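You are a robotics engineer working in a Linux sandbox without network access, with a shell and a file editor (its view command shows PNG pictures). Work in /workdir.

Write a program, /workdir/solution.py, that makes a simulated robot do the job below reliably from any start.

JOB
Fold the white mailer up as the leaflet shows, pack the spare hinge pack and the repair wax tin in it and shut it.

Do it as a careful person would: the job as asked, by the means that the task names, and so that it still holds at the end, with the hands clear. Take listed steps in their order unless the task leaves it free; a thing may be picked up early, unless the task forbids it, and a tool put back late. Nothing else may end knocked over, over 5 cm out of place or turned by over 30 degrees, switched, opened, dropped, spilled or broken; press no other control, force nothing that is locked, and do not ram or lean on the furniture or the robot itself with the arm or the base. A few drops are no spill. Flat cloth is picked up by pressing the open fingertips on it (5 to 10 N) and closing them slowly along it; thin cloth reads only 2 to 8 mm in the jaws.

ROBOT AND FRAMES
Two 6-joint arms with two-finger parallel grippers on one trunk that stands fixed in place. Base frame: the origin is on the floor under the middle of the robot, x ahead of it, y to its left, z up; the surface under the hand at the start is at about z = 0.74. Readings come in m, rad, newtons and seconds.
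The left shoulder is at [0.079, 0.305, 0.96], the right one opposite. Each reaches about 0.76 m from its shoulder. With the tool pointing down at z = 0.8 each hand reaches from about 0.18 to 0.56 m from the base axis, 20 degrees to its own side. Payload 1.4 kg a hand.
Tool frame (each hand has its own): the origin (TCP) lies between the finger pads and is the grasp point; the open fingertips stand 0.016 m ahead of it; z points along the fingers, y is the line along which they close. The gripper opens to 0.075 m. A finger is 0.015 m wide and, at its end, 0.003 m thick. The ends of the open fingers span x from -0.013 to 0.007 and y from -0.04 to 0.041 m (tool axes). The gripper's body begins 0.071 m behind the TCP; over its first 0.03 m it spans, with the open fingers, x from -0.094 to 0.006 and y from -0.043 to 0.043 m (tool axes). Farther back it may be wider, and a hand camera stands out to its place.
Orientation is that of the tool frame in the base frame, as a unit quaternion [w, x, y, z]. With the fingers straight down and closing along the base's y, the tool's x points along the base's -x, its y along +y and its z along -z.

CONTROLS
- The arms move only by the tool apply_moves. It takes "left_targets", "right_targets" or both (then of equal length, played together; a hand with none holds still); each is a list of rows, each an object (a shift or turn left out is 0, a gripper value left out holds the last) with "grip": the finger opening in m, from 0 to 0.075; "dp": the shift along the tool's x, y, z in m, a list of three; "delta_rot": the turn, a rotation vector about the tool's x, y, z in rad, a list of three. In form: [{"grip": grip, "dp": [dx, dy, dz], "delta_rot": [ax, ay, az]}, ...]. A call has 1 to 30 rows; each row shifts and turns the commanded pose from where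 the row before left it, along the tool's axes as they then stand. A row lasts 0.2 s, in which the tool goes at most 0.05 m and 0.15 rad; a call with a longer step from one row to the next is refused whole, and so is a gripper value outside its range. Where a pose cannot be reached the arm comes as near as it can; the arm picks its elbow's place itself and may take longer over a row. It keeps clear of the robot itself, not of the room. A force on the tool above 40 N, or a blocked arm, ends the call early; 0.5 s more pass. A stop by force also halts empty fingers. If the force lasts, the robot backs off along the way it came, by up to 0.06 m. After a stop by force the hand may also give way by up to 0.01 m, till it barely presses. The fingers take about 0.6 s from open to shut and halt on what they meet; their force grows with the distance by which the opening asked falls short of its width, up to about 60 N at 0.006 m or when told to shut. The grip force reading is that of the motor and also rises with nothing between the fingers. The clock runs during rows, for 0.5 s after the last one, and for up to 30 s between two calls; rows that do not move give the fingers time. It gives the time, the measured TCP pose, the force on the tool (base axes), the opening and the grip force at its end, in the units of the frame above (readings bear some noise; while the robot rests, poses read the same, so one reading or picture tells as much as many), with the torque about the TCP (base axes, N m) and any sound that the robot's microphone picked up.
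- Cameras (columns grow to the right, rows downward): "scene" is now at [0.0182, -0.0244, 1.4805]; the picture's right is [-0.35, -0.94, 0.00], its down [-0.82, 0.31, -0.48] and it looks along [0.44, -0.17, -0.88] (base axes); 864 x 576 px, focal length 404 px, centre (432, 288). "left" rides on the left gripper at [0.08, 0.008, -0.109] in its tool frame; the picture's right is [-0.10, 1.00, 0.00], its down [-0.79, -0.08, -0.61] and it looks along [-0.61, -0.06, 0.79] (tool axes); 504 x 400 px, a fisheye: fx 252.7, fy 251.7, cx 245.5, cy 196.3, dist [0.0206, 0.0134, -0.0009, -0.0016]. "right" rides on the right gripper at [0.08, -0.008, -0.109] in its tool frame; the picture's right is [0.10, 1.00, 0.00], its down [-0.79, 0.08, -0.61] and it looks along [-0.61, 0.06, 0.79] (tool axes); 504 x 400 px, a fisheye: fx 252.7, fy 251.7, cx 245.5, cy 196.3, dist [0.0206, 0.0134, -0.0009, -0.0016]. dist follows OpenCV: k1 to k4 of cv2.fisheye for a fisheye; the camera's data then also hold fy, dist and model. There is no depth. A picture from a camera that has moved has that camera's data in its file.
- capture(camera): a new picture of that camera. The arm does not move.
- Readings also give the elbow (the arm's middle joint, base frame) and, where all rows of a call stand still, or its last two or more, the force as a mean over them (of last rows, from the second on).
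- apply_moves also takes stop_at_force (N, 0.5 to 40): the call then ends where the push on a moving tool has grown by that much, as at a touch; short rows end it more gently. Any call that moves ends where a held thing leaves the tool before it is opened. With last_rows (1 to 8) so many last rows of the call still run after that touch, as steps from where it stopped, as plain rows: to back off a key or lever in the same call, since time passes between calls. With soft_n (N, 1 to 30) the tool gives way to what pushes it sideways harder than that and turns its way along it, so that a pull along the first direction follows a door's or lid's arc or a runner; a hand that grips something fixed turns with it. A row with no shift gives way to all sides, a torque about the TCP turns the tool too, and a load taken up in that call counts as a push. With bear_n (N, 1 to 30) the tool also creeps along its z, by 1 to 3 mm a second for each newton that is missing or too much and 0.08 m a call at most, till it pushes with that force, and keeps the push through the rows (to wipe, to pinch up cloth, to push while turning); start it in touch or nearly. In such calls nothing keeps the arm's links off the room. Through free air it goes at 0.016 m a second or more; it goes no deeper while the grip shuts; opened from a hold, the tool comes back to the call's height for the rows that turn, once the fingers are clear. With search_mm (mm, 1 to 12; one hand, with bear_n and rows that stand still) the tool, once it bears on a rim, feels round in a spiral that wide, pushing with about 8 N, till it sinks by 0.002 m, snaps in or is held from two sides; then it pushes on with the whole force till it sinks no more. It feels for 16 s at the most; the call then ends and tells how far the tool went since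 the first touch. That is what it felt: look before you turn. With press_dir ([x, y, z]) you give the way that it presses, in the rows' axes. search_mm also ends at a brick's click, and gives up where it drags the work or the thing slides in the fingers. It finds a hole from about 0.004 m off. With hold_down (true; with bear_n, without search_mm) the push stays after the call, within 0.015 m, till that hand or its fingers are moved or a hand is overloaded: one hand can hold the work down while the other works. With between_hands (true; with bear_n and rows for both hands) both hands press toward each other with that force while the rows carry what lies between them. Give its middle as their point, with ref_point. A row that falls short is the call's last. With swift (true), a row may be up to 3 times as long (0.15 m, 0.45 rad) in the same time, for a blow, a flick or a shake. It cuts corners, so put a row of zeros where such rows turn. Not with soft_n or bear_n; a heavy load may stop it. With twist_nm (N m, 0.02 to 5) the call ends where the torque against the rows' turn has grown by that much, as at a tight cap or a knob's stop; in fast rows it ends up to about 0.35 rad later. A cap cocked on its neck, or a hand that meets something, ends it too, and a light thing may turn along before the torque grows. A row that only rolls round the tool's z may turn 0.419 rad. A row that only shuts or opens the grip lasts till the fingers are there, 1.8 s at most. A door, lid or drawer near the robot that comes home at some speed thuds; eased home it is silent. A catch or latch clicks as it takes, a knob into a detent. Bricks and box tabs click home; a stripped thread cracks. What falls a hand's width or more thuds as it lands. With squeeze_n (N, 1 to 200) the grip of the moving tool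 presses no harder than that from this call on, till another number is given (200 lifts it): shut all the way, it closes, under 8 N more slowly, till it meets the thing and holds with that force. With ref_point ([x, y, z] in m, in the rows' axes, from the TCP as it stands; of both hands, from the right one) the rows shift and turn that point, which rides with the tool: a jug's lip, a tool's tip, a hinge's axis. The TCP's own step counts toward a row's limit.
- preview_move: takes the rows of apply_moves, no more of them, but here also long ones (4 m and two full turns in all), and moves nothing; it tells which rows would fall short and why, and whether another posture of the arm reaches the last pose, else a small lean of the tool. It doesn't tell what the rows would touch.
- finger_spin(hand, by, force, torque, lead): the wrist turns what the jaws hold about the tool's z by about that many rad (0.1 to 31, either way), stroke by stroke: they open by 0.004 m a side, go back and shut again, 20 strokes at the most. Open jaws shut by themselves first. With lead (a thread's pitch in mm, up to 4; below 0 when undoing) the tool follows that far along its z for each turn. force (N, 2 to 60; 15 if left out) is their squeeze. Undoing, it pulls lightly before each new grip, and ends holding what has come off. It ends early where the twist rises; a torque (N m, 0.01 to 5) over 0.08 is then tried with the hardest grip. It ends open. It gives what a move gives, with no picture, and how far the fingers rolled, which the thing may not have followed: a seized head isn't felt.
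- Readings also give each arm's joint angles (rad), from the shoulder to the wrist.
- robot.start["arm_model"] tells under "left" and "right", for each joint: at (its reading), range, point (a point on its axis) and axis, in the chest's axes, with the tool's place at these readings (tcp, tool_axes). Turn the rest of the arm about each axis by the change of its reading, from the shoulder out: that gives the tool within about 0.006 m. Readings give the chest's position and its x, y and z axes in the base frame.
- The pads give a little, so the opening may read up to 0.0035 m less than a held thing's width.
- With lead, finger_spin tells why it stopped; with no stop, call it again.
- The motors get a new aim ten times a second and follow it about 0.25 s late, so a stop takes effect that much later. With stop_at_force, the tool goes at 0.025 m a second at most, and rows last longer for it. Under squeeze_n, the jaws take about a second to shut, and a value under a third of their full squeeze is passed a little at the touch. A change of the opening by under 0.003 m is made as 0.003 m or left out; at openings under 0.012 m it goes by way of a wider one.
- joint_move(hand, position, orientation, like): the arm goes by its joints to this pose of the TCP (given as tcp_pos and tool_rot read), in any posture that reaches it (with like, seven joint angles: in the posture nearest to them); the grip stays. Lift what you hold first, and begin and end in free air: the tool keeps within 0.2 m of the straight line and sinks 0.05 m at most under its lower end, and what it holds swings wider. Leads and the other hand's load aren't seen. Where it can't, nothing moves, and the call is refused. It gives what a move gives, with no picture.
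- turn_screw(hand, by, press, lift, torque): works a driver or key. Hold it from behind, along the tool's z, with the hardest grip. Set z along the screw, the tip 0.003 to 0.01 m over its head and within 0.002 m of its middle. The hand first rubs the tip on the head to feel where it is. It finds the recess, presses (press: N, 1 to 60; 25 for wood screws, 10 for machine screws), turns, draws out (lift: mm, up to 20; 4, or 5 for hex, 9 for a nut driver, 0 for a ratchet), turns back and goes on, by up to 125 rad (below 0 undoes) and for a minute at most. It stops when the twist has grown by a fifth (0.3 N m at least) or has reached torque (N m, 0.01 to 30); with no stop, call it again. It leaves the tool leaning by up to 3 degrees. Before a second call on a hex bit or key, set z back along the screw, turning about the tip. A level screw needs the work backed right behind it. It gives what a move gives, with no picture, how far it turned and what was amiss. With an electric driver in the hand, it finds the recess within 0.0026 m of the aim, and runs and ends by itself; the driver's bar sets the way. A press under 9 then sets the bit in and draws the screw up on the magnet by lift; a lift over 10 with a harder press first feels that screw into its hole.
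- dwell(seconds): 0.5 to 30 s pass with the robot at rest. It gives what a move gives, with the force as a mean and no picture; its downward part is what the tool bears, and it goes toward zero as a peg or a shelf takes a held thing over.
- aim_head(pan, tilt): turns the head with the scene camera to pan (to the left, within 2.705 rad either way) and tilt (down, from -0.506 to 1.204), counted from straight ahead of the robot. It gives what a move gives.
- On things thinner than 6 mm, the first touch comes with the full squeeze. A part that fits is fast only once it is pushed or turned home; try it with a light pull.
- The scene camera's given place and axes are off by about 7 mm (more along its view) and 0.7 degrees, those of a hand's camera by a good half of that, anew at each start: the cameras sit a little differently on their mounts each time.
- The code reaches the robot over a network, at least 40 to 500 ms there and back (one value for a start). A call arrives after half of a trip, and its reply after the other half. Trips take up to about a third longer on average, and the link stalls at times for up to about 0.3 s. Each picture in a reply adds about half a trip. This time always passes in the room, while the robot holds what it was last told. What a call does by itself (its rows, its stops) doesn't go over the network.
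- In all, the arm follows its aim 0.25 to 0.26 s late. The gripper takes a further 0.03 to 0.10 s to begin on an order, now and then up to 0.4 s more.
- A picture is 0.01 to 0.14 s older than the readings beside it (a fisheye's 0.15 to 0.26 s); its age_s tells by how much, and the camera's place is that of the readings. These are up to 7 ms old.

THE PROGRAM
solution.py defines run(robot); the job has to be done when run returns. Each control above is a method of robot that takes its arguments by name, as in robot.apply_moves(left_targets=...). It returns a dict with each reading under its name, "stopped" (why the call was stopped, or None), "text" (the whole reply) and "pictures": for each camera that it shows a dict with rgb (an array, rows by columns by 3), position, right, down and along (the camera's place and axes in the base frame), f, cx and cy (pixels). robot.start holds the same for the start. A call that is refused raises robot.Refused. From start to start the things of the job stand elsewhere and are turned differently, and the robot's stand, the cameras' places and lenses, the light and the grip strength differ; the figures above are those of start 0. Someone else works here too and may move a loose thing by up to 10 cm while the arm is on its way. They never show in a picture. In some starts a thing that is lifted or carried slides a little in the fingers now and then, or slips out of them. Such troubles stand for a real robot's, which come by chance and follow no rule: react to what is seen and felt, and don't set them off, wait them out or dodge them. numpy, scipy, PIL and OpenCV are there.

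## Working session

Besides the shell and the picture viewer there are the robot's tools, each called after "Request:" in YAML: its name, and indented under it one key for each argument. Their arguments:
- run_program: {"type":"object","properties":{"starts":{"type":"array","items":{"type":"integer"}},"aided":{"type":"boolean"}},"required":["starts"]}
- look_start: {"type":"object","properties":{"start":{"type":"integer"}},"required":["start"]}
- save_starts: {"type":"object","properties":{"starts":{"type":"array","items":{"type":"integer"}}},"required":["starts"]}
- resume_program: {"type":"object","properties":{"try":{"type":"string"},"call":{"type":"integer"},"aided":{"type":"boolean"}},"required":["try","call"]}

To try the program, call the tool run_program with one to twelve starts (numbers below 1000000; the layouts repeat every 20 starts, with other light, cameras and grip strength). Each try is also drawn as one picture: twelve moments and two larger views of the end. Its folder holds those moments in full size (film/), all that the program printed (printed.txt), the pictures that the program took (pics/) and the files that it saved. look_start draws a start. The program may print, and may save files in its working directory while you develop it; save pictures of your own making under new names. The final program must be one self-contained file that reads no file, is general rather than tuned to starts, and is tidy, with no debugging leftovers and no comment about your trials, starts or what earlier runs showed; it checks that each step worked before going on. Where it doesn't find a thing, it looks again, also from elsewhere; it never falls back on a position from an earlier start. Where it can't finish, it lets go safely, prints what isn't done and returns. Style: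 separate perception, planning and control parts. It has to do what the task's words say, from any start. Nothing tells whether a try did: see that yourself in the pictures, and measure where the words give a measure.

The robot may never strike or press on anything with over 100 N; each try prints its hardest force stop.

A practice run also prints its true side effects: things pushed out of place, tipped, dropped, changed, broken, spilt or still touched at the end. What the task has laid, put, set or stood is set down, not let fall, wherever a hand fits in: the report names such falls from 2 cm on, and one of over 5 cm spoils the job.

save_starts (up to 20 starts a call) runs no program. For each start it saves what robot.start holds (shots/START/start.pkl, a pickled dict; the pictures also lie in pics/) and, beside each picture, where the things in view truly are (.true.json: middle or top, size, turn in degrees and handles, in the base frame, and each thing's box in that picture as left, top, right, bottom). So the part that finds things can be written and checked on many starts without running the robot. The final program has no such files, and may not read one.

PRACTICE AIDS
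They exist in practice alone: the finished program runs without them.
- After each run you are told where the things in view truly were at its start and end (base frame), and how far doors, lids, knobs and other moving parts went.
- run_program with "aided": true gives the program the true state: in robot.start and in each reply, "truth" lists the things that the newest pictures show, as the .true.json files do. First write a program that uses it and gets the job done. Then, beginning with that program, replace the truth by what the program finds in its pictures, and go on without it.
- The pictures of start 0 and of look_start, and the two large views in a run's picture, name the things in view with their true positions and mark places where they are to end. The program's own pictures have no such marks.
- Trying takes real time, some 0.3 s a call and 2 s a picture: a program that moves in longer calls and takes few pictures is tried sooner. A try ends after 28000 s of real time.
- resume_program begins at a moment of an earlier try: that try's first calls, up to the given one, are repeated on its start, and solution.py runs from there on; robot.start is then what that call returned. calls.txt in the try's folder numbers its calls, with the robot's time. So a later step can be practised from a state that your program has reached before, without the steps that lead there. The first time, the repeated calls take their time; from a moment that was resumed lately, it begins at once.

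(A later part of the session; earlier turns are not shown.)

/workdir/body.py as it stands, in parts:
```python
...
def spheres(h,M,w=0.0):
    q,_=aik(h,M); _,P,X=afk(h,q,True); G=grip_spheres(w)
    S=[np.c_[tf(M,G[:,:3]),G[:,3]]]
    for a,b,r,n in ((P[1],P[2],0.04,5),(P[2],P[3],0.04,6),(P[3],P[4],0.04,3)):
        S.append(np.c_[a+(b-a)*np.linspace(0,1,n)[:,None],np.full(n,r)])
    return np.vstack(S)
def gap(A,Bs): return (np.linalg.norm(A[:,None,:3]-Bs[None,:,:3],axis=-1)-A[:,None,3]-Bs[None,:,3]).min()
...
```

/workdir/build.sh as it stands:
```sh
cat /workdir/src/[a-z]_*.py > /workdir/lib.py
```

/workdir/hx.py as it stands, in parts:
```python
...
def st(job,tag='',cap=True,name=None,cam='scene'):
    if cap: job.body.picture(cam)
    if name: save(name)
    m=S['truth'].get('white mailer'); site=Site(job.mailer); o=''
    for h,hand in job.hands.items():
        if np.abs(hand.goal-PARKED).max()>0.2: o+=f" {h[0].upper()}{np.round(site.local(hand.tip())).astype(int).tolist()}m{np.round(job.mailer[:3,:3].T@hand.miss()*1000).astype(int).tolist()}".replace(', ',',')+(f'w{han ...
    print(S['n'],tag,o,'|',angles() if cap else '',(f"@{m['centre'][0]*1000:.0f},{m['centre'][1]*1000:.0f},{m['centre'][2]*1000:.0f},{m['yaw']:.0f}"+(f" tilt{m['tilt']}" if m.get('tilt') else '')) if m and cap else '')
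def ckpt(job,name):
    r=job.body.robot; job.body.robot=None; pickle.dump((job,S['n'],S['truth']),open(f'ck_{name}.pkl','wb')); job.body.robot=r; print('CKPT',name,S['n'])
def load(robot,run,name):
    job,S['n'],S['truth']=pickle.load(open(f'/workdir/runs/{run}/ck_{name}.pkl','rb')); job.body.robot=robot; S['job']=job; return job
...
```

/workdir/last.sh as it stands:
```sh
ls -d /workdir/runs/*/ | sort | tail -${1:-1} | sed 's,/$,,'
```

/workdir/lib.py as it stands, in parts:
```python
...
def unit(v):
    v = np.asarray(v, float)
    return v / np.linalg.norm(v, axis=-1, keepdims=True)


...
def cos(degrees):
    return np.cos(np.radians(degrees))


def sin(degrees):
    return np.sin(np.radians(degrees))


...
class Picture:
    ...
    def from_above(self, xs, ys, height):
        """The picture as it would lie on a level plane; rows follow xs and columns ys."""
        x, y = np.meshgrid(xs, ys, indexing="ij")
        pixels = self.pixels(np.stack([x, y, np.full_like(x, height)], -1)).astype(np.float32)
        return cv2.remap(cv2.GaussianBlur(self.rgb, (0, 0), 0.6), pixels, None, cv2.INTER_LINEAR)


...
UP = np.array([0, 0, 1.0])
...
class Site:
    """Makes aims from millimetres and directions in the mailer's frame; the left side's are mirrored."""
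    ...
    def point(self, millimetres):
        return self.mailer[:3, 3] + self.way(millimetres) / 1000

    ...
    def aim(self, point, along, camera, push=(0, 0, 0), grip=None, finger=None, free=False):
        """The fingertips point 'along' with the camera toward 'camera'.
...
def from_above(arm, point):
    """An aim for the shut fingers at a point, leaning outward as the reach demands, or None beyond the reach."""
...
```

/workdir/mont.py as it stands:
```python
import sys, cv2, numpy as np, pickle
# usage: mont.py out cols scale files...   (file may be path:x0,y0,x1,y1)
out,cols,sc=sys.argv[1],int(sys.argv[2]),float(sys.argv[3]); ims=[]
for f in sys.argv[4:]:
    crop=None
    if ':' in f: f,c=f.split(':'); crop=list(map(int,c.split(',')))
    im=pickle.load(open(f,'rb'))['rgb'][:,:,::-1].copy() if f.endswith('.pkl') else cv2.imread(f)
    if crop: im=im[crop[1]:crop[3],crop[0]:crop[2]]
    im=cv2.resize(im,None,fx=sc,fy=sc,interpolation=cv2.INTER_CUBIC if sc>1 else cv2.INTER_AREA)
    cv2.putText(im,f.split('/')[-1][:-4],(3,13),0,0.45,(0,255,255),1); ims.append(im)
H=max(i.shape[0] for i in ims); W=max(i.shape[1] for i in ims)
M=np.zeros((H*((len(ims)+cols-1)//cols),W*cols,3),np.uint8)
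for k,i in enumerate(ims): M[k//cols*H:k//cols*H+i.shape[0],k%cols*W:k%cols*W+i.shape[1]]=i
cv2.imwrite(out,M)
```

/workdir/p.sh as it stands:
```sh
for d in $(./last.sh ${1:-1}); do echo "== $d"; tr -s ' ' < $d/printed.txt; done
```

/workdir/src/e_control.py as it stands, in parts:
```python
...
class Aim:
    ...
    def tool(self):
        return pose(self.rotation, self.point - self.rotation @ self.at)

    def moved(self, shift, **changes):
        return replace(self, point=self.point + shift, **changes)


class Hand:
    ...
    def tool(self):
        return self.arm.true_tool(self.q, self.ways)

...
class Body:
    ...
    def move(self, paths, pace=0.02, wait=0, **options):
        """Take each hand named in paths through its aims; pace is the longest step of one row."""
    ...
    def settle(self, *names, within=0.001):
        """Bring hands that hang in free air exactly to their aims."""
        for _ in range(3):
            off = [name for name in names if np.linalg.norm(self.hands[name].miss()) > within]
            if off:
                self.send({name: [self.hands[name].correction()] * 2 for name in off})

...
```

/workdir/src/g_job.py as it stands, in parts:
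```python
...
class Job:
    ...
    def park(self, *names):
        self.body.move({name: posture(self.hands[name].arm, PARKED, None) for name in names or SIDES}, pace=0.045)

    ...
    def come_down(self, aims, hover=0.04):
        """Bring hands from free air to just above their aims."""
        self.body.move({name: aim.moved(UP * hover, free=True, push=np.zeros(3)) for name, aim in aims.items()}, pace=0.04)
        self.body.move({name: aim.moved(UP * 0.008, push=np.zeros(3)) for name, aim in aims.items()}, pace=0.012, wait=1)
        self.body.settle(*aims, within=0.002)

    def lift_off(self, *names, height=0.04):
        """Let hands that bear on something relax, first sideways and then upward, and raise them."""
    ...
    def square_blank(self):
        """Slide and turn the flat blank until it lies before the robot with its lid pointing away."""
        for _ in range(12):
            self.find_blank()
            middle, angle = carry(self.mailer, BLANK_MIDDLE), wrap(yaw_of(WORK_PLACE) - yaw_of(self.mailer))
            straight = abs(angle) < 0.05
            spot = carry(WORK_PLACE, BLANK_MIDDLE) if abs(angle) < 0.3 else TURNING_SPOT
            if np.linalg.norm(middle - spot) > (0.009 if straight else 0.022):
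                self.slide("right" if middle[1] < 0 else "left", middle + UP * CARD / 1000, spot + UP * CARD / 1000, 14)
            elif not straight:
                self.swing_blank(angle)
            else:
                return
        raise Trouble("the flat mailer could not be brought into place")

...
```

Request:
run_program:
  starts: [2,11]
  aided: true

```text
start 2: the program ran to its end; ended at 355 s after 172 calls; force stops 0; side effects: none; picture: runs/024_start2/film.png
truly, at the start (base frame, m): white mailer middle [0.453, -0.042, 0.741], turned 77.0 degrees; spare hinge pack middle [0.342, 0.272, 0.75], turned 5.0 degrees; white mailer inside top [0.45, -0.042, 0.743], turned 77.0 degrees; repair wax tin middle [0.415, -0.485, 0.749], turned 168.0 degrees; white mailer lid middle [0.262, 0.001, 0.741], turned to 0.0 degrees (shut 90.0, open 0.0); white mailer right lid wing middle [0.287, 0.12, 0.741], turned to 0.0 degrees (shut 90.0, open 0.0); white mailer tuck flap middle [0.17, 0.022, 0.741], turned to -0.0 degrees (shut 90.0, open 0.0); white mailer back wall middle [0.357, -0.02, 0.741], turned to -0.0 degrees (shut 90.0, open 0.0); white mailer left back ear middle [0.328, -0.152, 0.741], turned to 0.0 degrees (shut 90.0, open 0.0); white mailer left lid wing middle [0.234, -0.117, 0.741], turned to 0.0 degrees (shut 90.0, open 0.0); white mailer right back ear middle [0.388, 0.111, 0.741], turned to 0.0 degrees (shut 90.0, open 0.0); white mailer left wall top middle [0.414, -0.215, 0.741], turned to 0.0 degrees (shut 90.0, open 0.0); white mailer left outer wall middle [0.422, -0.18, 0.741], turned to 0.0 degrees (shut 90.0, open 0.0); white mailer left inner wall middle [0.406, -0.249, 0.741], turned to 0.0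 degrees (shut 90.0, open 0.0); white mailer right outer wall middle [0.485, 0.095, 0.741], turned to 0.0 degrees (shut 90.0, open 0.0); white mailer right wall top middle [0.493, 0.13, 0.741], turned to 0.0 degrees (shut 90.0, open 0.0)
truly, at the end (base frame, m): white mailer middle [0.357, -0.018, 0.742], turned -84.0 degrees; spare hinge pack middle [0.421, 0.414, 0.75], turned 26.0 degrees; white mailer inside top [0.361, -0.018, 0.743], turned -84.0 degrees; repair wax tin middle [0.392, -0.437, 0.749], turned 172.0 degrees; white mailer right inner wall middle [0.377, -0.229, 0.742], turned to 0.0 degrees (shut 90.0, open 0.0); white mailer left inner wall middle [0.337, 0.193, 0.742], turned to -0.0 degrees (shut 90.0, open 0.0); white mailer right front ear middle [0.273, -0.162, 0.742], turned to 0.0 degrees (shut 90.0, open 0.0); white mailer right wall top middle [0.374, -0.194, 0.742], turned to -0.0 degrees (shut 90.0, open 0.0); white mailer left wall top middle [0.34, 0.158, 0.742], turned to -0.0 degrees (shut 90.0, open 0.0); white mailer right outer wall middle [0.371, -0.158, 0.742], turned to 0.0 degrees (shut 90.0, open 0.0); white mailer left front ear middle [0.247, 0.107, 0.742], turned to 0.0 degrees (shut 90.0, open 0.0)
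truly, parts that move: white mailer lid turns from 90 (shut) to 0 (open) degrees: 0 at the start, 0 to 0 on the way, 0 at the end; white mailer right lid wing turns from 90 (shut) to 0 (open) degrees: 0 at the start, 0 to 0 on the way, 0 at the end; white mailer tuck flap turns from 90 (shut) to 0 (open) degrees: -0 at the start, -0 to -0 on the way, 0 at the end; white mailer back wall turns from 90 (shut) to 0 (open) degrees: -0 at the start, -0 to -0 on the way, -0 at the end; white mailer left back ear turns from 90 (shut) to 0 (open) degrees: 0 at the start, 0 to 0.1 on the way, 0.1 at the end; white mailer left lid wing turns from 90 (shut) to 0 (open) degrees: 0 at the start, 0 to 0 on the way, 0 at the end; white mailer right back ear turns from 90 (shut) to 0 (open) degrees: 0 at the start, 0 to 0.1 on the way, 0.1 at the end; white mailer left wall top turns from 90 (shut) to 0 (open) degrees: 0 at the start, 0 to 0 on the way, -0 at the end

start 11: the program ran to its end; ended at 184 s after 88 calls; force stops 0; side effects: none; picture: runs/024_start11/film.png
truly, at the start (base frame, m): white mailer middle [0.395, 0.06, 0.741], turned -97.0 degrees; spare hinge pack middle [0.352, 0.373, 0.75], turned -128.0 degrees; white mailer inside top [0.399, 0.06, 0.743], turned -97.0 degrees; repair wax tin middle [0.491, -0.223, 0.749], turned -63.0 degrees; white mailer left front ear middle [0.315, 0.207, 0.741], turned to -0.0 degrees (shut 90.0, open 0.0); white mailer front wall middle [0.297, 0.073, 0.741], turned to 0.0 degrees (shut 90.0, open 0.0); white mailer left outer wall middle [0.413, 0.2, 0.741], turned to 0.0 degrees (shut 90.0, open 0.0); white mailer left wall top middle [0.418, 0.236, 0.741], turned to 0.0 degrees (shut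 90.0, open 0.0); white mailer left inner wall middle [0.422, 0.271, 0.741], turned to 0.0 degrees (shut 90.0, open 0.0); white mailer left back ear middle [0.509, 0.181, 0.741], turned to 0.0 degrees (shut 90.0, open 0.0); white mailer right front ear middle [0.28, -0.061, 0.741], turned to -0.0 degrees (shut 90.0, open 0.0); white mailer back wall middle [0.493, 0.048, 0.741], turned to -0.0 degrees (shut 90.0, open 0.0); white mailer right outer wall middle [0.376, -0.079, 0.741], turned to 0.0 degrees (shut 90.0, open 0.0); white mailer right inner wall middle [0.367, -0.15, 0.741], turned to 0.0 degrees (shut 90.0, open 0.0); white mailer right wall top middle [0.372, -0.115, 0.741], turned to 0.0 degrees (shut 90.0, open 0.0); white mailer right back ear middle [0.474, -0.086, 0.741], turned to 0.0 degrees (shut 90.0, open 0.0)
truly, at the end (base frame, m): white mailer middle [0.354, -0.005, 0.741], turned -90.0 degrees; spare hinge pack middle [0.416, 0.424, 0.75], turned -124.0 degrees; white mailer inside top [0.358, -0.005, 0.743], turned -90.0 degrees; repair wax tin middle [0.403, -0.443, 0.749], turned -94.0 degrees; white mailer right inner wall middle [0.354, -0.218, 0.742], turned to 0.0 degrees (shut 90.0, open 0.0); white mailer right wall top middle [0.354, -0.182, 0.742], turned to 0.0 degrees (shut 90.0, open 0.0); white mailer left inner wall middle [0.354, 0.207, 0.742], turned to 0.0 degrees (shut 90.0, open 0.0); white mailer right front ear middle [0.257, -0.14, 0.742], turned to 0.0 degrees (shut 90.0, open 0.0); white mailer right outer wall middle [0.354, -0.146, 0.742], turned to 0.0 degrees (shut 90.0, open 0.0); white mailer left wall top middle [0.354, 0.171, 0.742], turned to -0.0 degrees (shut 90.0, open 0.0); white mailer left front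 ear middle [0.256, 0.129, 0.742], turned to 0.0 degrees (shut 90.0, open 0.0)
truly, parts that move: white mailer left front ear turns from 90 (shut) to 0 (open) degrees: -0 at the start, -0 to -0 on the way, 0 at the end; white mailer front wall turns from 90 (shut) to 0 (open) degrees: 0 at the start, 0 to 0 on the way, 0 at the end; white mailer left outer wall turns from 90 (shut) to 0 (open) degrees: 0 at the start, 0 to 0 on the way, 0 at the end; white mailer left wall top turns from 90 (shut) to 0 (open) degrees: 0 at the start, 0 to 0 on the way, -0 at the end; white mailer left inner wall turns from 90 (shut) to 0 (open) degrees: 0 at the start, 0 to 0 on the way, 0 at the end; white mailer left back ear turns from 90 (shut) to 0 (open) degrees: 0 at the start, 0 to 0.1 on the way, 0.1 at the end; white mailer right front ear turns from 90 (shut) to 0 (open) degrees: -0 at the start, -0 to -0 on the way, 0 at the end; white mailer back wall turns from 90 (shut) to 0 (open) degrees: -0 at the start, -0 to -0 on the way, 0 at the end
```

```bash
cd /workdir && sh p.sh 2
```

```text
== /workdir/runs/024_start11
39 survey | @395,60,741,-97
48 slide | @395,60,741,-97
57 slide | @395,60,741,-97
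68 slide | @363,8,742,-97
76 swing_blank0.13 | @345,3,742,-90
85 slide | @354,-5,741,-90
88 | @354,-5,741,-90
CKPT flat 88
 
== /workdir/runs/024_start2
39 survey | @453,-42,741,77
47 slide | @453,-42,741,77
56 slide | @453,-42,741,77
67 swing_blank-2.93 | @384,-35,742,50
76 slide | @428,-55,741,50
87 swing_blank-2.46 | @368,7,742,29
95 slide | @417,-64,742,28
106 swing_blank-2.07 | @385,4,742,10
114 slide | @397,-72,741,8
125 swing_blank-1.72 | rfe=1 @313,-98,742,-17
133 slide | rfe=1? @384,-59,741,-16
143 swing_blank-1.3 | @310,-3,742,-38
151 slide | @356,-58,741,-37
163 swing_blank-0.93 | @236,-70,742,-83
172 slide | @357,-18,742,-84
TROUBLE 172 the flat mailer could not be brought into place ['run:12', 'prepare:865']
 
```

```bash
cd /workdir && sed -i 's/for _ in range(12):/for _ in range(30):/' src/g_job.py && sh build.sh
cat > ex.py <<'E'
from hx import *
Z=np.array([0,0,1.0]); X=np.array([1.0,0,0]); Y=np.array([0,1.0,0])
def arc(crease,out,r,a,off=0):
    out=np.array(out,float)
    return np.array(crease,float)+r*(out*cos(a)+Z*sin(a))+off*(out*sin(a)-Z*cos(a))
def hold(job,name,pt,f=9):
    site=Site(job.mailer,name); a=from_above(job.hands[name].arm,site.point(pt))
    job.come_down({name:a}); job.body.move({name:[a,a.moved(0,push=-f*UP)]},pace=0.012)
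def go(job,name,aims,tag='',pace=0.01,pic=None,cap=True,wait=1):
    job.body.move({name:aims},pace=pace,wait=wait); st(job,tag,cap=cap,name=pic)
E
cat > solution.py <<'E'
import sys; sys.path.insert(0,'/workdir')
from ex import *
@guard
def run(robot):
    job=load(robot,'024_start11','flat'); S_=Site(job.mailer,'right'); R='right'
    hold(job,'left',(215,0,3)); st(job,'hold')
    c=(50,-66.4,1.5); out=-Y
    A=lambda p,push=(0,0,0): S_.aim(p,-Z,X,push=push,grip=0)
    first=A((50,-139,0)); job.come_down({R:first}); st(job,'above')
    go(job,R,[first,first.moved(0,push=-UP*1)],'down')
    go(job,R,A((50,-135.4,0),(0,5,0)),'in',pic='f0')
    for a in (8,16,30,45):
        go(job,R,A(arc(c,out,66,a)+3*out-2.5*Z,-(out*cos(a)+Z*sin(a)*0)*5*(1-a/60)),a,pic=f'f{a}')
    for a,r in ((70,58),(95,52),(130,52),(160,52),(176,52)):
        go(job,R,A(arc(c,out,r,a,1.5+3*sin(a))),a,pic=f'f{a}')
    go(job,R,A(arc(c,out,52,178,1.5),(0,0,-3)),'press')
    job.lift_off(R,height=0.08); job.park(R); st(job,'rest',name='fr'); ckpt(job,'front')
E
```

```text
(no output)
```

Request:
resume_program:
  try: "024_start11"
  call: 88
  aided: true

```text
start 11: the program ran to its end; ended at 233 s after 35 calls; force stops 0; side effects: spares box left inner is still touched; picture: runs/025_start11/film.png
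truly, at the start (base frame, m): white mailer middle [0.395, 0.06, 0.741], turned -97.0 degrees; spare hinge pack middle [0.352, 0.373, 0.75], turned -128.0 degrees; white mailer inside top [0.399, 0.06, 0.743], turned -97.0 degrees; repair wax tin middle [0.491, -0.223, 0.749], turned -63.0 degrees; white mailer left front ear middle [0.315, 0.207, 0.741], turned to -0.0 degrees (shut 90.0, open 0.0); white mailer front wall middle [0.297, 0.073, 0.741], turned to 0.0 degrees (shut 90.0, open 0.0); white mailer left outer wall middle [0.413, 0.2, 0.741], turned to 0.0 degrees (shut 90.0, open 0.0); white mailer left wall top middle [0.418, 0.236, 0.741], turned to 0.0 degrees (shut 90.0, open 0.0); white mailer left inner wall middle [0.422, 0.271, 0.741], turned to 0.0 degrees (shut 90.0, open 0.0); white mailer left back ear middle [0.509, 0.181, 0.741], turned to 0.0 degrees (shut 90.0, open 0.0); white mailer right front ear middle [0.28, -0.061, 0.741], turned to -0.0 degrees (shut 90.0, open 0.0); white mailer back wall middle [0.493, 0.048, 0.741], turned to -0.0 degrees (shut 90.0, open 0.0); white mailer right outer wall middle [0.376, -0.079, 0.741], turned to 0.0 degrees (shut 90.0, open 0.0); white mailer right inner wall middle [0.367, -0.15, 0.741], turned to 0.0 degrees (shut 90.0, open 0.0); white mailer right wall top middle [0.372, -0.115, 0.741], turned to 0.0 degrees (shut 90.0, open 0.0); white mailer right back ear middle [0.474, -0.086, 0.741], turned to 0.0 degrees (shut 90.0, open 0.0)
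truly, at the end (base frame, m): white mailer middle [0.365, -0.005, 0.742], turned -87.0 degrees; spare hinge pack middle [0.416, 0.424, 0.75], turned -124.0 degrees; white mailer inside top [0.369, -0.005, 0.743], turned -87.0 degrees; repair wax tin middle [0.403, -0.443, 0.749], turned -94.0 degrees; white mailer left inner wall middle [0.355, 0.207, 0.741], turned to 0.2 degrees (shut 90.0, open 0.0); white mailer left wall top middle [0.357, 0.171, 0.741], turned to -0.2 degrees (shut 90.0, open 0.0); white mailer left outer wall middle [0.359, 0.136, 0.742], turned to 0.0 degrees (shut 90.0, open 0.0); white mailer left front ear middle [0.261, 0.125, 0.742], turned to 0.3 degrees (shut 90.0, open 0.0); white mailer left back ear middle [0.456, 0.134, 0.742], turned to 0.7 degrees (shut 90.0, open 0.0); white mailer left lid wing middle [0.557, 0.125, 0.742], turned to 0.4 degrees (shut 90.0, open 0.0); white mailer front wall middle [0.266, -0.01, 0.742], turned to 0.9 degrees (shut 90.0, open 0.0); white mailer back wall middle [0.464, -0.001, 0.742], turned to -0.0 degrees (shut 90.0, open 0.0); white mailer lid middle [0.561, 0.003, 0.742], turned to 0.0 degrees (shut 90.0, open 0.0); white mailer right outer wall middle [0.371, -0.146, 0.742], turned to 0.0 degrees (shut 90.0, open 0.0); white mailer right front ear middle [0.273, -0.144, 0.743], turned to 1.2 degrees (shut 90.0, open 0.0); white mailer right back ear middle [0.468, -0.136, 0.742], turned to 0.0 degrees (shut 90.0, open 0.0)
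truly, parts that move: white mailer left front ear turns from 90 (shut) to 0 (open) degrees: -0 at the start, -0 to 0.4 on the way, 0.3 at the end; white mailer front wall turns from 90 (shut) to 0 (open) degrees: 0 at the start, 0 to 1.5 on the way, 0.9 at the end; white mailer left outer wall turns from 90 (shut) to 0 (open) degrees: 0 at the start, 0 to 1 on the way, 0 at the end; white mailer left wall top turns from 90 (shut) to 0 (open) degrees: 0 at the start, -0.2 to 3 on the way, -0.2 at the end; white mailer left inner wall turns from 90 (shut) to 0 (open) degrees: 0 at the start, 0 to 3.2 on the way, 0.2 at the end; white mailer left back ear turns from 90 (shut) to 0 (open) degrees: 0 at the start, 0 to 0.7 on the way, 0.7 at the end; white mailer right front ear turns from 90 (shut) to 0 (open) degrees: -0 at the start, -0 to 1.2 on the way, 1.2 at the end; white mailer back wall turns from 90 (shut) to 0 (open) degrees: -0 at the start, -0.4 to -0 on the way, -0 at the end
```

```bash
cd /workdir && sh p.sh
```

```text
== /workdir/runs/025_start11
92 hold L[-213,-1,4]m[2,-1,1] | @354,-5,742,-90
96 above R[49,-139,8]m[-1,0,0] L[-213,-1,4]m[1,-1,1] | @354,-5,742,-90
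98 down R[49,-139,0]m[-1,0,0] L[-213,-1,4]m[1,-1,1] | @354,-5,742,-90
100 in R[54,-124,2]m[4,11,2] L[-214,0,4]m[1,0,1] | F=1 @361,-5,742,-88
102 8 R[54,-123,6]m[4,12,-2] L[-214,0,4]m[1,0,1] | F=1 li=1 @362,-5,745,-88 tilt1
104 16 R[54,-123,15]m[4,10,-2] L[-214,0,4]m[1,0,1] | F=1 lt=2 li=2 @363,-5,752,-88 tilt3
106 30 R[53,-122,30]m[3,5,-2] L[-213,0,4]m[1,0,1] | F=2 lo=1 lt=3 li=3 @364,-4,762,-88 tilt7
108 45 R[49,-111,46]m[-1,5,0] L[-213,0,4]m[2,0,1] | F=1 lbe=1 rfe=1 @365,-5,742,-87
110 70 R[52,-88,56]m[2,2,1] L[-213,0,4]m[2,0,1] | F=1 lbe=1 rfe=1 @365,-5,742,-87
112 95 R[53,-64,55]m[3,2,1] L[-213,0,4]m[2,0,1] | F=1 lbe=1 rfe=1 @365,-5,742,-87
114 130 R[54,-34,45]m[4,2,1] L[-213,0,4]m[2,0,1] | F=1 lbe=1 rfe=1 @365,-5,742,-87
116 160 R[53,-16,22]m[3,2,0] L[-213,0,4]m[2,0,1] | F=1 lbe=1 rfe=1 @365,-5,742,-87
118 176 R[53,-13,8]m[3,1,1] L[-213,0,4]m[2,0,1] | F=1 lbe=1 rfe=1 @365,-5,742,-87
120 press R[51,-12,3]m[1,3,-2] L[-213,0,4]m[2,0,1] | F=1 lbe=1 rfe=1 @365,-5,742,-87
123 rest L[-213,0,4]m[2,0,1] | F=1 lbe=1 rfe=1 @365,-5,742,-87
CKPT front 123
 
```

```bash
cd /workdir && cat >> ex.py <<'E'
import body
def lean(toward_x=0,toward_y=0):
    "fingers point down and by these degrees toward +x / +y"
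    return unit([np.tan(np.radians(toward_x)),np.tan(np.radians(toward_y)),-1])
def hold(job,name,pt,f=12,along=lean(-20,5),cam=(0.4,-1,0)):
    site=Site(job.mailer,name); a=site.aim(pt,along,cam,grip=0)
    job.come_down({name:a}); job.body.move({name:[a,a.moved(0,push=-f*UP)]},pace=0.012)
def clear(job):
    Sp=[body.spheres(h,job.hands[h].tool(),job.hands[h].width) for h in SIDES]
    return f"gap{body.gap(*Sp)*1000:.0f} plate{min(map(body.plate_gap,Sp))*1000:.0f}"
E
cat > solution.py <<'E'
import sys; sys.path.insert(0,'/workdir')
from ex import *
@guard
def run(robot):
    job=load(robot,'024_start11','flat'); S_=Site(job.mailer,'right'); R='right'
    hold(job,'left',(55,30,3)); st(job,'hold')
    c=(65,-66.4,1.5); out=-Y
    A=lambda p,push=(0,0,0),l=0: S_.aim(p,lean(-l),X,push=push,grip=0)
    first=A((65,-139,0)); job.come_down({R:first}); st(job,'above')
    go(job,R,[first,first.moved(0,push=-UP*1)],'down')
    go(job,R,A((65,-135.4,0),(0,4,0)),'in',pic='f0')
    for a in (8,16,30,45):
        go(job,R,A(arc(c,out,66,a)+3*out-2.5*Z,-(out*cos(a)+Z*sin(a)*0)*4*(1-a/60)),a,pic=f'f{a}'); print(clear(job),S['last']['right_wrist_force'])
    for a,r in ((70,58),(95,52),(130,52),(160,52),(176,52)):
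        go(job,R,A(arc(c,out,r,a,1.5+3*sin(a)+3),l=min(20,(a-50)/2)),a,pic=f'f{a}'); print(clear(job),S['last']['right_wrist_force'])
    go(job,R,A(arc(c,out,52,178,1.5),(0,0,-3),20),'press')
    job.lift_off(R,height=0.08); job.park(R); st(job,'rest',name='fr'); ckpt(job,'front')
E
```

```text
(no output)
```

Request:
resume_program:
  try: "024_start11"
  call: 88
  aided: true

```text
start 11: the program ran to its end; ended at 235 s after 36 calls; force stops 0; side effects: spares box is still touched; picture: runs/026_start11/film.png
truly, at the start (base frame, m): white mailer middle [0.395, 0.06, 0.741], turned -97.0 degrees; spare hinge pack middle [0.352, 0.373, 0.75], turned -128.0 degrees; white mailer inside top [0.399, 0.06, 0.743], turned -97.0 degrees; repair wax tin middle [0.491, -0.223, 0.749], turned -63.0 degrees; white mailer left front ear middle [0.315, 0.207, 0.741], turned to -0.0 degrees (shut 90.0, open 0.0); white mailer front wall middle [0.297, 0.073, 0.741], turned to 0.0 degrees (shut 90.0, open 0.0); white mailer left outer wall middle [0.413, 0.2, 0.741], turned to 0.0 degrees (shut 90.0, open 0.0); white mailer left wall top middle [0.418, 0.236, 0.741], turned to 0.0 degrees (shut 90.0, open 0.0); white mailer left inner wall middle [0.422, 0.271, 0.741], turned to 0.0 degrees (shut 90.0, open 0.0); white mailer left back ear middle [0.509, 0.181, 0.741], turned to 0.0 degrees (shut 90.0, open 0.0); white mailer right front ear middle [0.28, -0.061, 0.741], turned to -0.0 degrees (shut 90.0, open 0.0); white mailer back wall middle [0.493, 0.048, 0.741], turned to -0.0 degrees (shut 90.0, open 0.0); white mailer right outer wall middle [0.376, -0.079, 0.741], turned to 0.0 degrees (shut 90.0, open 0.0); white mailer right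 inner wall middle [0.367, -0.15, 0.741], turned to 0.0 degrees (shut 90.0, open 0.0); white mailer right wall top middle [0.372, -0.115, 0.741], turned to 0.0 degrees (shut 90.0, open 0.0); white mailer right back ear middle [0.474, -0.086, 0.741], turned to 0.0 degrees (shut 90.0, open 0.0)
truly, at the end (base frame, m): white mailer middle [0.355, -0.006, 0.741], turned -89.0 degrees; spare hinge pack middle [0.416, 0.424, 0.75], turned -124.0 degrees; white mailer inside top [0.359, -0.006, 0.743], turned -89.0 degrees; repair wax tin middle [0.403, -0.443, 0.749], turned -94.0 degrees; white mailer left outer wall middle [0.354, 0.135, 0.742], turned to 0.0 degrees (shut 90.0, open 0.0); white mailer back wall middle [0.455, -0.005, 0.742], turned to 0.0 degrees (shut 90.0, open 0.0); white mailer left back ear middle [0.452, 0.13, 0.742], turned to 0.1 degrees (shut 90.0, open 0.0); white mailer left wall top middle [0.354, 0.171, 0.742], turned to -0.0 degrees (shut 90.0, open 0.0); white mailer front wall middle [0.257, -0.007, 0.742], turned to 0.6 degrees (shut 90.0, open 0.0); white mailer left front ear middle [0.256, 0.128, 0.742], turned to 0.0 degrees (shut 90.0, open 0.0); white mailer left inner wall middle [0.353, 0.206, 0.742], turned to 0.0 degrees (shut 90.0, open 0.0); white mailer left lid wing middle [0.552, 0.117, 0.742], turned to 0.0 degrees (shut 90.0, open 0.0); white mailer lid middle [0.552, -0.004, 0.742], turned to -0.0 degrees (shut 90.0, open 0.0); white mailer right outer wall middle [0.357, -0.147, 0.742], turned to 0.0 degrees (shut 90.0, open 0.0); white mailer right back ear middle [0.455, -0.14, 0.742], turned to 0.1 degrees (shut 90.0, open 0.0); white mailer right front ear middle [0.259, -0.142, 0.742], turned to 0.0 degrees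 (shut 90.0, open 0.0)
truly, parts that move: white mailer left front ear turns from 90 (shut) to 0 (open) degrees: -0 at the start, -0 to -0 on the way, 0 at the end; white mailer front wall turns from 90 (shut) to 0 (open) degrees: 0 at the start, 0 to 4.3 on the way, 0.6 at the end; white mailer left outer wall turns from 90 (shut) to 0 (open) degrees: 0 at the start, 0 to 0 on the way, 0 at the end; white mailer left wall top turns from 90 (shut) to 0 (open) degrees: 0 at the start, 0 to 0 on the way, -0 at the end; white mailer left inner wall turns from 90 (shut) to 0 (open) degrees: 0 at the start, 0 to 0 on the way, 0 at the end; white mailer left back ear turns from 90 (shut) to 0 (open) degrees: 0 at the start, 0 to 0.1 on the way, 0.1 at the end; white mailer right front ear turns from 90 (shut) to 0 (open) degrees: -0 at the start, -0 to -0 on the way, 0 at the end; white mailer back wall turns from 90 (shut) to 0 (open) degrees: -0 at the start, -0 to -0 on the way, 0 at the end
```

```bash
cd /workdir && sh p.sh
```

```text
== /workdir/runs/026_start11
93 hold L[-58,32,5]m[-3,2,2] | @354,-5,741,-90
97 above R[64,-139,9]m[-1,0,1] L[-57,33,5]m[-3,2,2] | @354,-6,741,-90
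99 down R[64,-138,0]m[-1,1,0] L[-57,33,5]m[-3,2,2] | @354,-6,741,-90
101 in R[66,-131,1]m[1,4,1] L[-57,33,5]m[-3,3,2] | @355,-6,741,-90
103 8 R[67,-131,6]m[2,4,-3] L[-57,33,5]m[-2,2,2] | F=4 @355,-6,741,-89
gap92 plate36 [-4.0, -0.2, -4.1]
105 16 R[59,-116,21]m[-6,17,4] L[-57,33,5]m[-2,3,2] | F=1 @355,-6,741,-89
gap83 plate43 [-1.3, -0.4, -2.0]
107 30 R[63,-115,33]m[-2,12,1] L[-57,33,5]m[-2,3,2] | F=1 @355,-6,741,-89
gap86 plate46 [-1.0, 0.4, -1.8]
109 45 R[66,-108,47]m[1,8,1] L[-57,33,5]m[-2,3,2] | F=1 @355,-6,741,-89
gap87 plate53 [-1.1, 0.2, -2.0]
111 70 R[66,-92,53]m[1,1,0] L[-57,33,5]m[-2,3,2] | F=1 @355,-6,741,-89
gap88 plate73 [1.7, 2.9, -1.9]
113 95 R[66,-69,53]m[1,1,0] L[-57,33,5]m[-2,3,2] | F=1 @355,-6,741,-89
gap90 plate97 [2.4, 2.6, -1.3]
115 130 R[65,-39,46]m[0,0,0] L[-57,33,5]m[-2,3,2] | F=1 @355,-6,741,-89
gap74 plate121 [-3.7, -1.5, 0.1]
117 160 R[66,-20,25]m[1,-1,1] L[-57,33,5]m[-2,3,2] | F=1 @355,-6,741,-89
gap59 plate121 [-4.9, -1.9, 1.9]
119 176 R[66,-17,11]m[1,-2,1] L[-57,33,5]m[-2,3,2] | F=1 @355,-6,741,-89
gap54 plate121 [-3.2, -1.5, 1.4]
121 press R[67,-17,6]m[2,-2,1] L[-56,33,5]m[-2,3,2] | F=1 @355,-6,741,-89
124 rest L[-56,33,5]m[-1,3,2] | F=1 @355,-6,741,-89
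CKPT front 124
 
```

```bash
cd /workdir && cat > solution.py <<'E'
import sys; sys.path.insert(0,'/workdir')
from ex import *
@guard
def run(robot):
    job=load(robot,'024_start11','flat'); S_=Site(job.mailer,'right'); R='right'
    hold(job,'left',(55,30,3),15); st(job,'hold')
    c=(65,-66.4,1.5); out=-Y
    A=lambda p,push=(0,0,0),l=0: S_.aim(p,lean(-l),X,push=push,grip=0)
    first=A((65,-139,0)); job.come_down({R:first})
    go(job,R,[first,first.moved(0,push=-UP*2)],'down')
    go(job,R,A((65,-135.4,0),(0,8,-1)),'in',pic='f0'); st(job,name='f0r',cam=R)
    go(job,R,[A(arc(c,out,66,a)+3*out-1.5*Z,-(out*cos(a)+Z*sin(a))*8+Z) for a in (8,16,30)],30,pic='f30'); print(clear(job),S['last']['right_wrist_force']);  st(job,name='f30r',cam=R)
    go(job,R,[A(arc(c,out,66,a)+3*out-1.5*Z,-(out*cos(a)+Z*sin(a))*n) for a,n in ((45,6),(60,3))],60,pic='f60'); print(clear(job),S['last']['right_wrist_force']);  st(job,name='f60r',cam=R)
    for a,r in ((70,58),(95,52),(130,52),(160,52),(176,52)):
        go(job,R,A(arc(c,out,r,a,1.5+3*sin(a)+3),l=min(20,(a-50)/2)),a,pic=f'f{a}'); print(clear(job),S['last']['right_wrist_force'])
    go(job,R,A(arc(c,out,52,178,1.5),(0,0,-3),20),'press')
    job.lift_off(R,height=0.08); job.park(R); st(job,'rest',name='fr'); ckpt(job,'front')
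E
```

```text
(no output)
```

Request:
resume_program:
  try: "024_start11"
  call: 88
  aided: true

```text
start 11: the program ran to its end; ended at 235 s after 35 calls; force stops 0; side effects: spares box is still touched; picture: runs/027_start11/film.png
truly, at the start (base frame, m): white mailer middle [0.395, 0.06, 0.741], turned -97.0 degrees; spare hinge pack middle [0.352, 0.373, 0.75], turned -128.0 degrees; white mailer inside top [0.399, 0.06, 0.743], turned -97.0 degrees; repair wax tin middle [0.491, -0.223, 0.749], turned -63.0 degrees; white mailer left front ear middle [0.315, 0.207, 0.741], turned to -0.0 degrees (shut 90.0, open 0.0); white mailer front wall middle [0.297, 0.073, 0.741], turned to 0.0 degrees (shut 90.0, open 0.0); white mailer left outer wall middle [0.413, 0.2, 0.741], turned to 0.0 degrees (shut 90.0, open 0.0); white mailer left wall top middle [0.418, 0.236, 0.741], turned to 0.0 degrees (shut 90.0, open 0.0); white mailer left inner wall middle [0.422, 0.271, 0.741], turned to 0.0 degrees (shut 90.0, open 0.0); white mailer left back ear middle [0.509, 0.181, 0.741], turned to 0.0 degrees (shut 90.0, open 0.0); white mailer right front ear middle [0.28, -0.061, 0.741], turned to -0.0 degrees (shut 90.0, open 0.0); white mailer back wall middle [0.493, 0.048, 0.741], turned to -0.0 degrees (shut 90.0, open 0.0); white mailer right outer wall middle [0.376, -0.079, 0.741], turned to 0.0 degrees (shut 90.0, open 0.0); white mailer right inner wall middle [0.367, -0.15, 0.741], turned to 0.0 degrees (shut 90.0, open 0.0); white mailer right wall top middle [0.372, -0.115, 0.741], turned to 0.0 degrees (shut 90.0, open 0.0); white mailer right back ear middle [0.474, -0.086, 0.741], turned to 0.0 degrees (shut 90.0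, open 0.0)
truly, at the end (base frame, m): white mailer middle [0.359, -0.007, 0.741], turned -88.0 degrees; spare hinge pack middle [0.416, 0.424, 0.75], turned -124.0 degrees; white mailer inside top [0.363, -0.006, 0.743], turned -88.0 degrees; repair wax tin middle [0.403, -0.443, 0.749], turned -94.0 degrees; white mailer left outer wall middle [0.354, 0.134, 0.742], turned to 0.0 degrees (shut 90.0, open 0.0); white mailer back wall middle [0.458, -0.003, 0.741], turned to 0.0 degrees (shut 90.0, open 0.0); white mailer left back ear middle [0.452, 0.132, 0.742], turned to 0.1 degrees (shut 90.0, open 0.0); white mailer left wall top middle [0.353, 0.17, 0.742], turned to -0.0 degrees (shut 90.0, open 0.0); white mailer front wall middle [0.261, -0.01, 0.741], turned to -0.0 degrees (shut 90.0, open 0.0); white mailer left front ear middle [0.257, 0.125, 0.742], turned to 0.0 degrees (shut 90.0, open 0.0); white mailer left inner wall middle [0.352, 0.205, 0.742], turned to 0.0 degrees (shut 90.0, open 0.0); white mailer left lid wing middle [0.553, 0.122, 0.742], turned to 0.0 degrees (shut 90.0, open 0.0); white mailer lid middle [0.556, 0.0, 0.741], turned to -0.0 degrees (shut 90.0, open 0.0); white mailer right outer wall middle [0.364, -0.148, 0.742], turned to 0.0 degrees (shut 90.0, open 0.0); white mailer right back ear middle [0.462, -0.138, 0.742], turned to 0.1 degrees (shut 90.0, open 0.0); white mailer right front ear middle [0.267, -0.145, 0.742], turned to 0.0 degrees (shut 90.0, open 0.0)
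truly, parts that move: white mailer left front ear turns from 90 (shut) to 0 (open) degrees: -0 at the start, -0 to -0 on the way, 0 at the end; white mailer front wall turns from 90 (shut) to 0 (open) degrees: 0 at the start, 0 to 1.5 on the way, -0 at the end; white mailer left outer wall turns from 90 (shut) to 0 (open) degrees: 0 at the start, 0 to 0 on the way, 0 at the end; white mailer left wall top turns from 90 (shut) to 0 (open) degrees: 0 at the start, 0 to 0 on the way, -0 at the end; white mailer left inner wall turns from 90 (shut) to 0 (open) degrees: 0 at the start, 0 to 0 on the way, 0 at the end; white mailer left back ear turns from 90 (shut) to 0 (open) degrees: 0 at the start, 0 to 0.1 on the way, 0.1 at the end; white mailer right front ear turns from 90 (shut) to 0 (open) degrees: -0 at the start, -0 to -0 on the way, 0 at the end; white mailer back wall turns from 90 (shut) to 0 (open) degrees: -0 at the start, -0 to -0 on the way, 0 at the end
```

```bash
cd /workdir && sh p.sh
```

```text
== /workdir/runs/027_start11
93 hold L[-58,32,5]m[-3,2,2] | @354,-5,741,-90
99 down R[66,-140,-3]m[1,-1,-3] L[-58,32,5]m[-3,2,2] | @354,-6,741,-90
101 in R[65,-127,-1]m[0,8,-1] L[-57,34,5]m[-3,4,2] | F=1 @358,-6,741,-89
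102 R[65,-127,-1]m[0,8,-1] L[-57,34,5]m[-3,4,2] | F=2 @358,-6,741,-89
104 30 R[50,-95,33]m[-15,31,0] L[-57,35,5]m[-2,5,2] | @359,-7,741,-88
gap76 plate59 [-0.7, 0.3, -2.6]
105 R[50,-95,33]m[-15,31,0] L[-57,35,5]m[-2,5,2] | @359,-7,741,-88
107 60 R[63,-96,51]m[-2,6,-6] L[-57,35,5]m[-2,4,2] | @359,-7,741,-88
gap78 plate67 [-1.5, 1.1, -2.8]
108 R[63,-96,51]m[-2,6,-6] L[-57,35,5]m[-2,4,2] | @359,-7,741,-88
110 70 R[65,-93,51]m[0,0,-2] L[-57,35,5]m[-2,4,2] | @359,-7,741,-88
gap87 plate73 [1.7, 3.4, -1.6]
112 95 R[66,-68,52]m[1,1,-2] L[-57,35,5]m[-2,4,2] | @359,-7,741,-88
gap90 plate97 [2.0, 3.4, -1.4]
114 130 R[65,-39,45]m[0,0,-1] L[-57,35,5]m[-2,4,2] | @359,-7,741,-88
gap74 plate122 [-5.2, -2.7, 1.3]
116 160 R[66,-20,23]m[1,-1,-1] L[-57,35,5]m[-2,4,2] | @359,-7,741,-88
gap59 plate122 [-3.9, -2.5, 0.0]
118 176 R[65,-16,8]m[0,-1,-2] L[-57,35,5]m[-2,4,2] | @359,-7,741,-88
gap54 plate122 [-3.5, -1.7, 0.6]
120 press R[66,-17,6]m[1,-2,1] L[-57,35,5]m[-2,4,2] | @359,-7,741,-88
123 rest L[-56,35,5]m[-2,4,2] | @359,-7,741,-88
CKPT front 123
 
```

```bash
cd /workdir/runs/027_start11; python ../../mont.py /tmp/m.png 3 1.0 f0.pkl:180,120,684,520 f0r.pkl f30r.pkl
```

```text
(no output)
```

View /tmp/m.png

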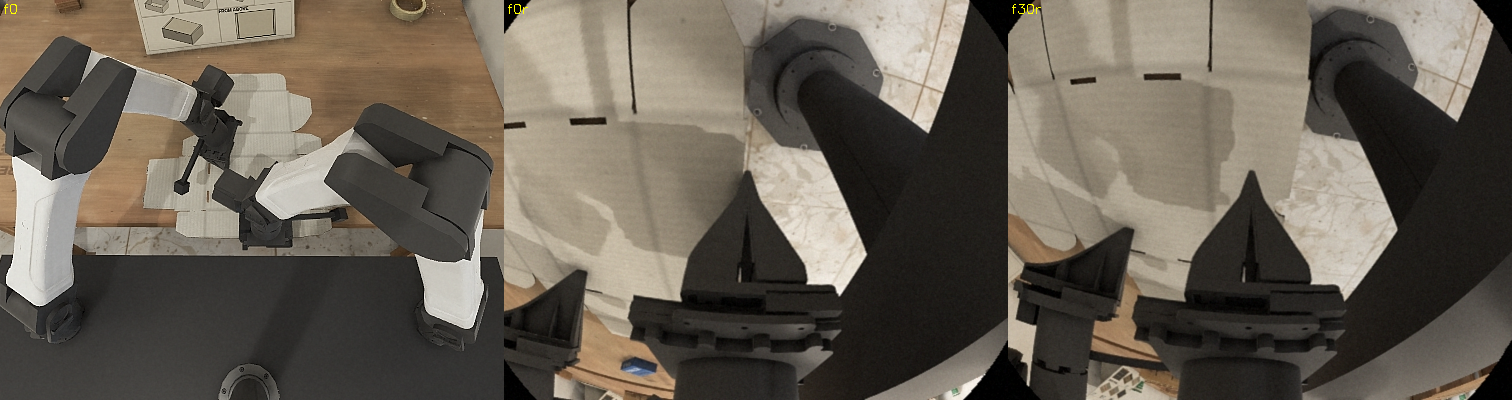

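```bash
cd /workdir && cat > solution.py <<'E'
import sys; sys.path.insert(0,'/workdir')
from ex import *
@guard
def run(robot):
    job=load(robot,'024_start11','flat'); S_=Site(job.mailer,'right'); R='right'
    hold(job,'left',(30,30,3),18); st(job,'hold')
    c=(65,-66.4,1.5); out=-Y
    for z0,N,tilt in ((0,5,0),(0,5,12),(-4,3,0)):
        print('---',z0,N,tilt)
        A=lambda p,push=(0,0,0),l=0: S_.aim(p,lean(-l,tilt),X,push=push,grip=0)
        first=A((65,-140,z0)); job.come_down({R:first})
        job.body.move({R:first},pace=0.004,wait=1); job.body.settle(R)
        go(job,R,A((65,-134,z0),(0,N,0)),'in')
        for z in (2,4,6,8,11,15,20):
            a=np.degrees(z/66)
            go(job,R,A(arc(c,out,66,a)+2*out+(z0-1.5)*Z,-(out*cos(a)+Z*sin(a))*N),z,wait=0); print('     ',S['truth']['front wall']['now'],S['last']['right_wrist_force'])
        job.body.move({R:A((65,-145,25))})
        job.lift_off(R,height=0.03); st(job,'rest')
        if S['truth']['front wall']['now']>3: break
E
```

```text
(no output)
```

Request:
resume_program:
  try: "024_start11"
  call: 88
  aided: true

```text
start 11: the program ran to its end; ended at 222 s after 29 calls; force stops 0; side effects: spares box is still touched; picture: runs/028_start11/film.png
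truly, at the start (base frame, m): white mailer middle [0.395, 0.06, 0.741], turned -97.0 degrees; spare hinge pack middle [0.352, 0.373, 0.75], turned -128.0 degrees; white mailer inside top [0.399, 0.06, 0.743], turned -97.0 degrees; repair wax tin middle [0.491, -0.223, 0.749], turned -63.0 degrees; white mailer left front ear middle [0.315, 0.207, 0.741], turned to -0.0 degrees (shut 90.0, open 0.0); white mailer front wall middle [0.297, 0.073, 0.741], turned to 0.0 degrees (shut 90.0, open 0.0); white mailer left outer wall middle [0.413, 0.2, 0.741], turned to 0.0 degrees (shut 90.0, open 0.0); white mailer left wall top middle [0.418, 0.236, 0.741], turned to 0.0 degrees (shut 90.0, open 0.0); white mailer left inner wall middle [0.422, 0.271, 0.741], turned to 0.0 degrees (shut 90.0, open 0.0); white mailer left back ear middle [0.509, 0.181, 0.741], turned to 0.0 degrees (shut 90.0, open 0.0); white mailer right front ear middle [0.28, -0.061, 0.741], turned to -0.0 degrees (shut 90.0, open 0.0); white mailer back wall middle [0.493, 0.048, 0.741], turned to -0.0 degrees (shut 90.0, open 0.0); white mailer right outer wall middle [0.376, -0.079, 0.741], turned to 0.0 degrees (shut 90.0, open 0.0); white mailer right inner wall middle [0.367, -0.15, 0.741], turned to 0.0 degrees (shut 90.0, open 0.0); white mailer right wall top middle [0.372, -0.115, 0.741], turned to 0.0 degrees (shut 90.0, open 0.0); white mailer right back ear middle [0.474, -0.086, 0.741], turned to 0.0 degrees (shut 90.0, open 0.0)
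truly, at the end (base frame, m): white mailer middle [0.354, -0.006, 0.741], turned -90.0 degrees; spare hinge pack middle [0.416, 0.424, 0.75], turned -124.0 degrees; white mailer inside top [0.358, -0.006, 0.743], turned -90.0 degrees; white mailer back wall middle [0.454, -0.005, 0.742], turned to 0.0 degrees (shut 90.0, open 0.0); white mailer front wall middle [0.256, -0.006, 0.742], turned to 0.2 degrees (shut 90.0, open 0.0); white mailer right front ear middle [0.257, -0.141, 0.742], turned to 0.0 degrees (shut 90.0, open 0.0); white mailer left outer wall middle [0.354, 0.135, 0.742], turned to 0.0 degrees (shut 90.0, open 0.0); white mailer left back ear middle [0.452, 0.129, 0.742], turned to 0.1 degrees (shut 90.0, open 0.0); white mailer left wall top middle [0.354, 0.171, 0.742], turned to -0.0 degrees (shut 90.0, open 0.0); white mailer left front ear middle [0.257, 0.129, 0.742], turned to 0.0 degrees (shut 90.0, open 0.0); white mailer right outer wall middle [0.355, -0.147, 0.742], turned to 0.0 degrees (shut 90.0, open 0.0); white mailer lid middle [0.551, -0.005, 0.742], turned to -0.0 degrees (shut 90.0, open 0.0); white mailer left inner wall middle [0.354, 0.207, 0.742], turned to 0.0 degrees (shut 90.0, open 0.0); white mailer right wall top middle [0.355, -0.182, 0.742], turned to 0.0 degrees (shut 90.0, open 0.0); white mailer right back ear middle [0.452, -0.14, 0.742], turned to 0.1 degrees (shut 90.0, open 0.0); white mailer left lid wing middle [0.552, 0.116, 0.742], turned to 0.0 degrees (shut 90.0, open 0.0)
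truly, parts that move: white mailer left front ear turns from 90 (shut) to 0 (open) degrees: -0 at the start, -0 to -0 on the way, 0 at the end; white mailer front wall turns from 90 (shut) to 0 (open) degrees: 0 at the start, 0 to 6.2 on the way, 0.2 at the end; white mailer left outer wall turns from 90 (shut) to 0 (open) degrees: 0 at the start, 0 to 0 on the way, 0 at the end; white mailer left wall top turns from 90 (shut) to 0 (open) degrees: 0 at the start, 0 to 0 on the way, -0 at the end; white mailer left inner wall turns from 90 (shut) to 0 (open) degrees: 0 at the start, 0 to 0 on the way, 0 at the end; white mailer left back ear turns from 90 (shut) to 0 (open) degrees: 0 at the start, 0 to 0.1 on the way, 0.1 at the end; white mailer right front ear turns from 90 (shut) to 0 (open) degrees: -0 at the start, -0 to -0 on the way, 0 at the end; white mailer back wall turns from 90 (shut) to 0 (open) degrees: -0 at the start, -0 to -0 on the way, 0 at the end
```

```bash
cd /workdir && sh p.sh | sed 's/L\[[^|]*|/|/' | awk '/^ [0-9-]/{printf "%s\n",$0;next}{printf "%s",$0}'
```

```text
== /workdir/runs/028_start1195 hold | @354,-6,741,-90--- 0 5 0102 in R[64,-132,1]m[-1,2,1] | @354,-6,741,-90104 2 R[65,-132,1]m[0,3,-1] | @354,-6,741,-90 0.5 [-5.7, -0.8, -2.6]
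106 4 R[65,-131,1]m[0,3,-3] | F=1 @354,-6,741,-90 0.8 [-5.1, -0.7, -3.8]
108 6 R[65,-131,2]m[0,3,-4] | F=1 @354,-6,741,-90 1.3 [-4.8, -0.1, -4.2]
110 8 R[65,-131,3]m[0,3,-5] | F=2 @354,-6,741,-90 2.0 [-3.5, -1.4, -4.5]
112 11 R[65,-131,5]m[0,2,-6] | F=4 @354,-6,741,-90 4.0 [-5.0, -0.3, -4.5]
114 15 R[65,-131,8]m[0,2,-7] | F=6 @354,-6,741,-90 6.2 [-4.6, -0.5, -4.1]
116 20 R[56,-113,20]m[-9,18,0] | @354,-6,741,-90 0.2 [1.0, -0.3, -2.0]
 ! 117 right hand out of reach, approached as far as the arm can: row 2 (row 2: the arm would meet the robot's body; short by 0.006 m and 0.017 rad)TROUBLE 117 a move was cut short: out of reach ['run:17', 'move:613'] 
```

```bash
cd /workdir
cat > solution.py <<'E'
import sys; sys.path.insert(0,'/workdir')
from ex import *
@guard
def run(robot):
    job=load(robot,'024_start11','flat'); S_=Site(job.mailer,'right'); R='right'
    hold(job,'left',(30,30,3),20); st(job,'hold')
    c=(65,-66.4,1.5); out=-Y
    for z0,N,tilt in ((0,9,0),):
        print('---',z0,N,tilt)
        A=lambda p,push=(0,0,0),l=0: S_.aim(p,lean(-l,tilt),X,push=push,grip=0)
        first=A((65,-139,z0)); job.come_down({R:first})
        job.body.move({R:first},pace=0.004,wait=1); job.body.settle(R)
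        go(job,R,A((65,-134,z0),(0,N,0)),'in')
        for a in (3,6,9,12,16,20,25,30,40,50,60,75,90,120,150,170):
            d=out*cos(a)+Z*sin(a); t=-out*sin(a)+Z*cos(a)
            go(job,R,A(arc(c,out,66,a)+2*out*cos(a)+(z0-1.5)*Z*(a<60),-d*N*(1 if a<40 else .7)+2*t,l=np.clip((a-50)/2,0,20)),a,wait=0,pace=0.008); print('     ',S['truth']['front wall']['now'],S['last']['right_wrist_force'])
            if S['truth']['front wall']['now']<a-12: break
        job.lift_off(R,height=0.07); st(job,'rest')
E
```

```text
(no output)
```

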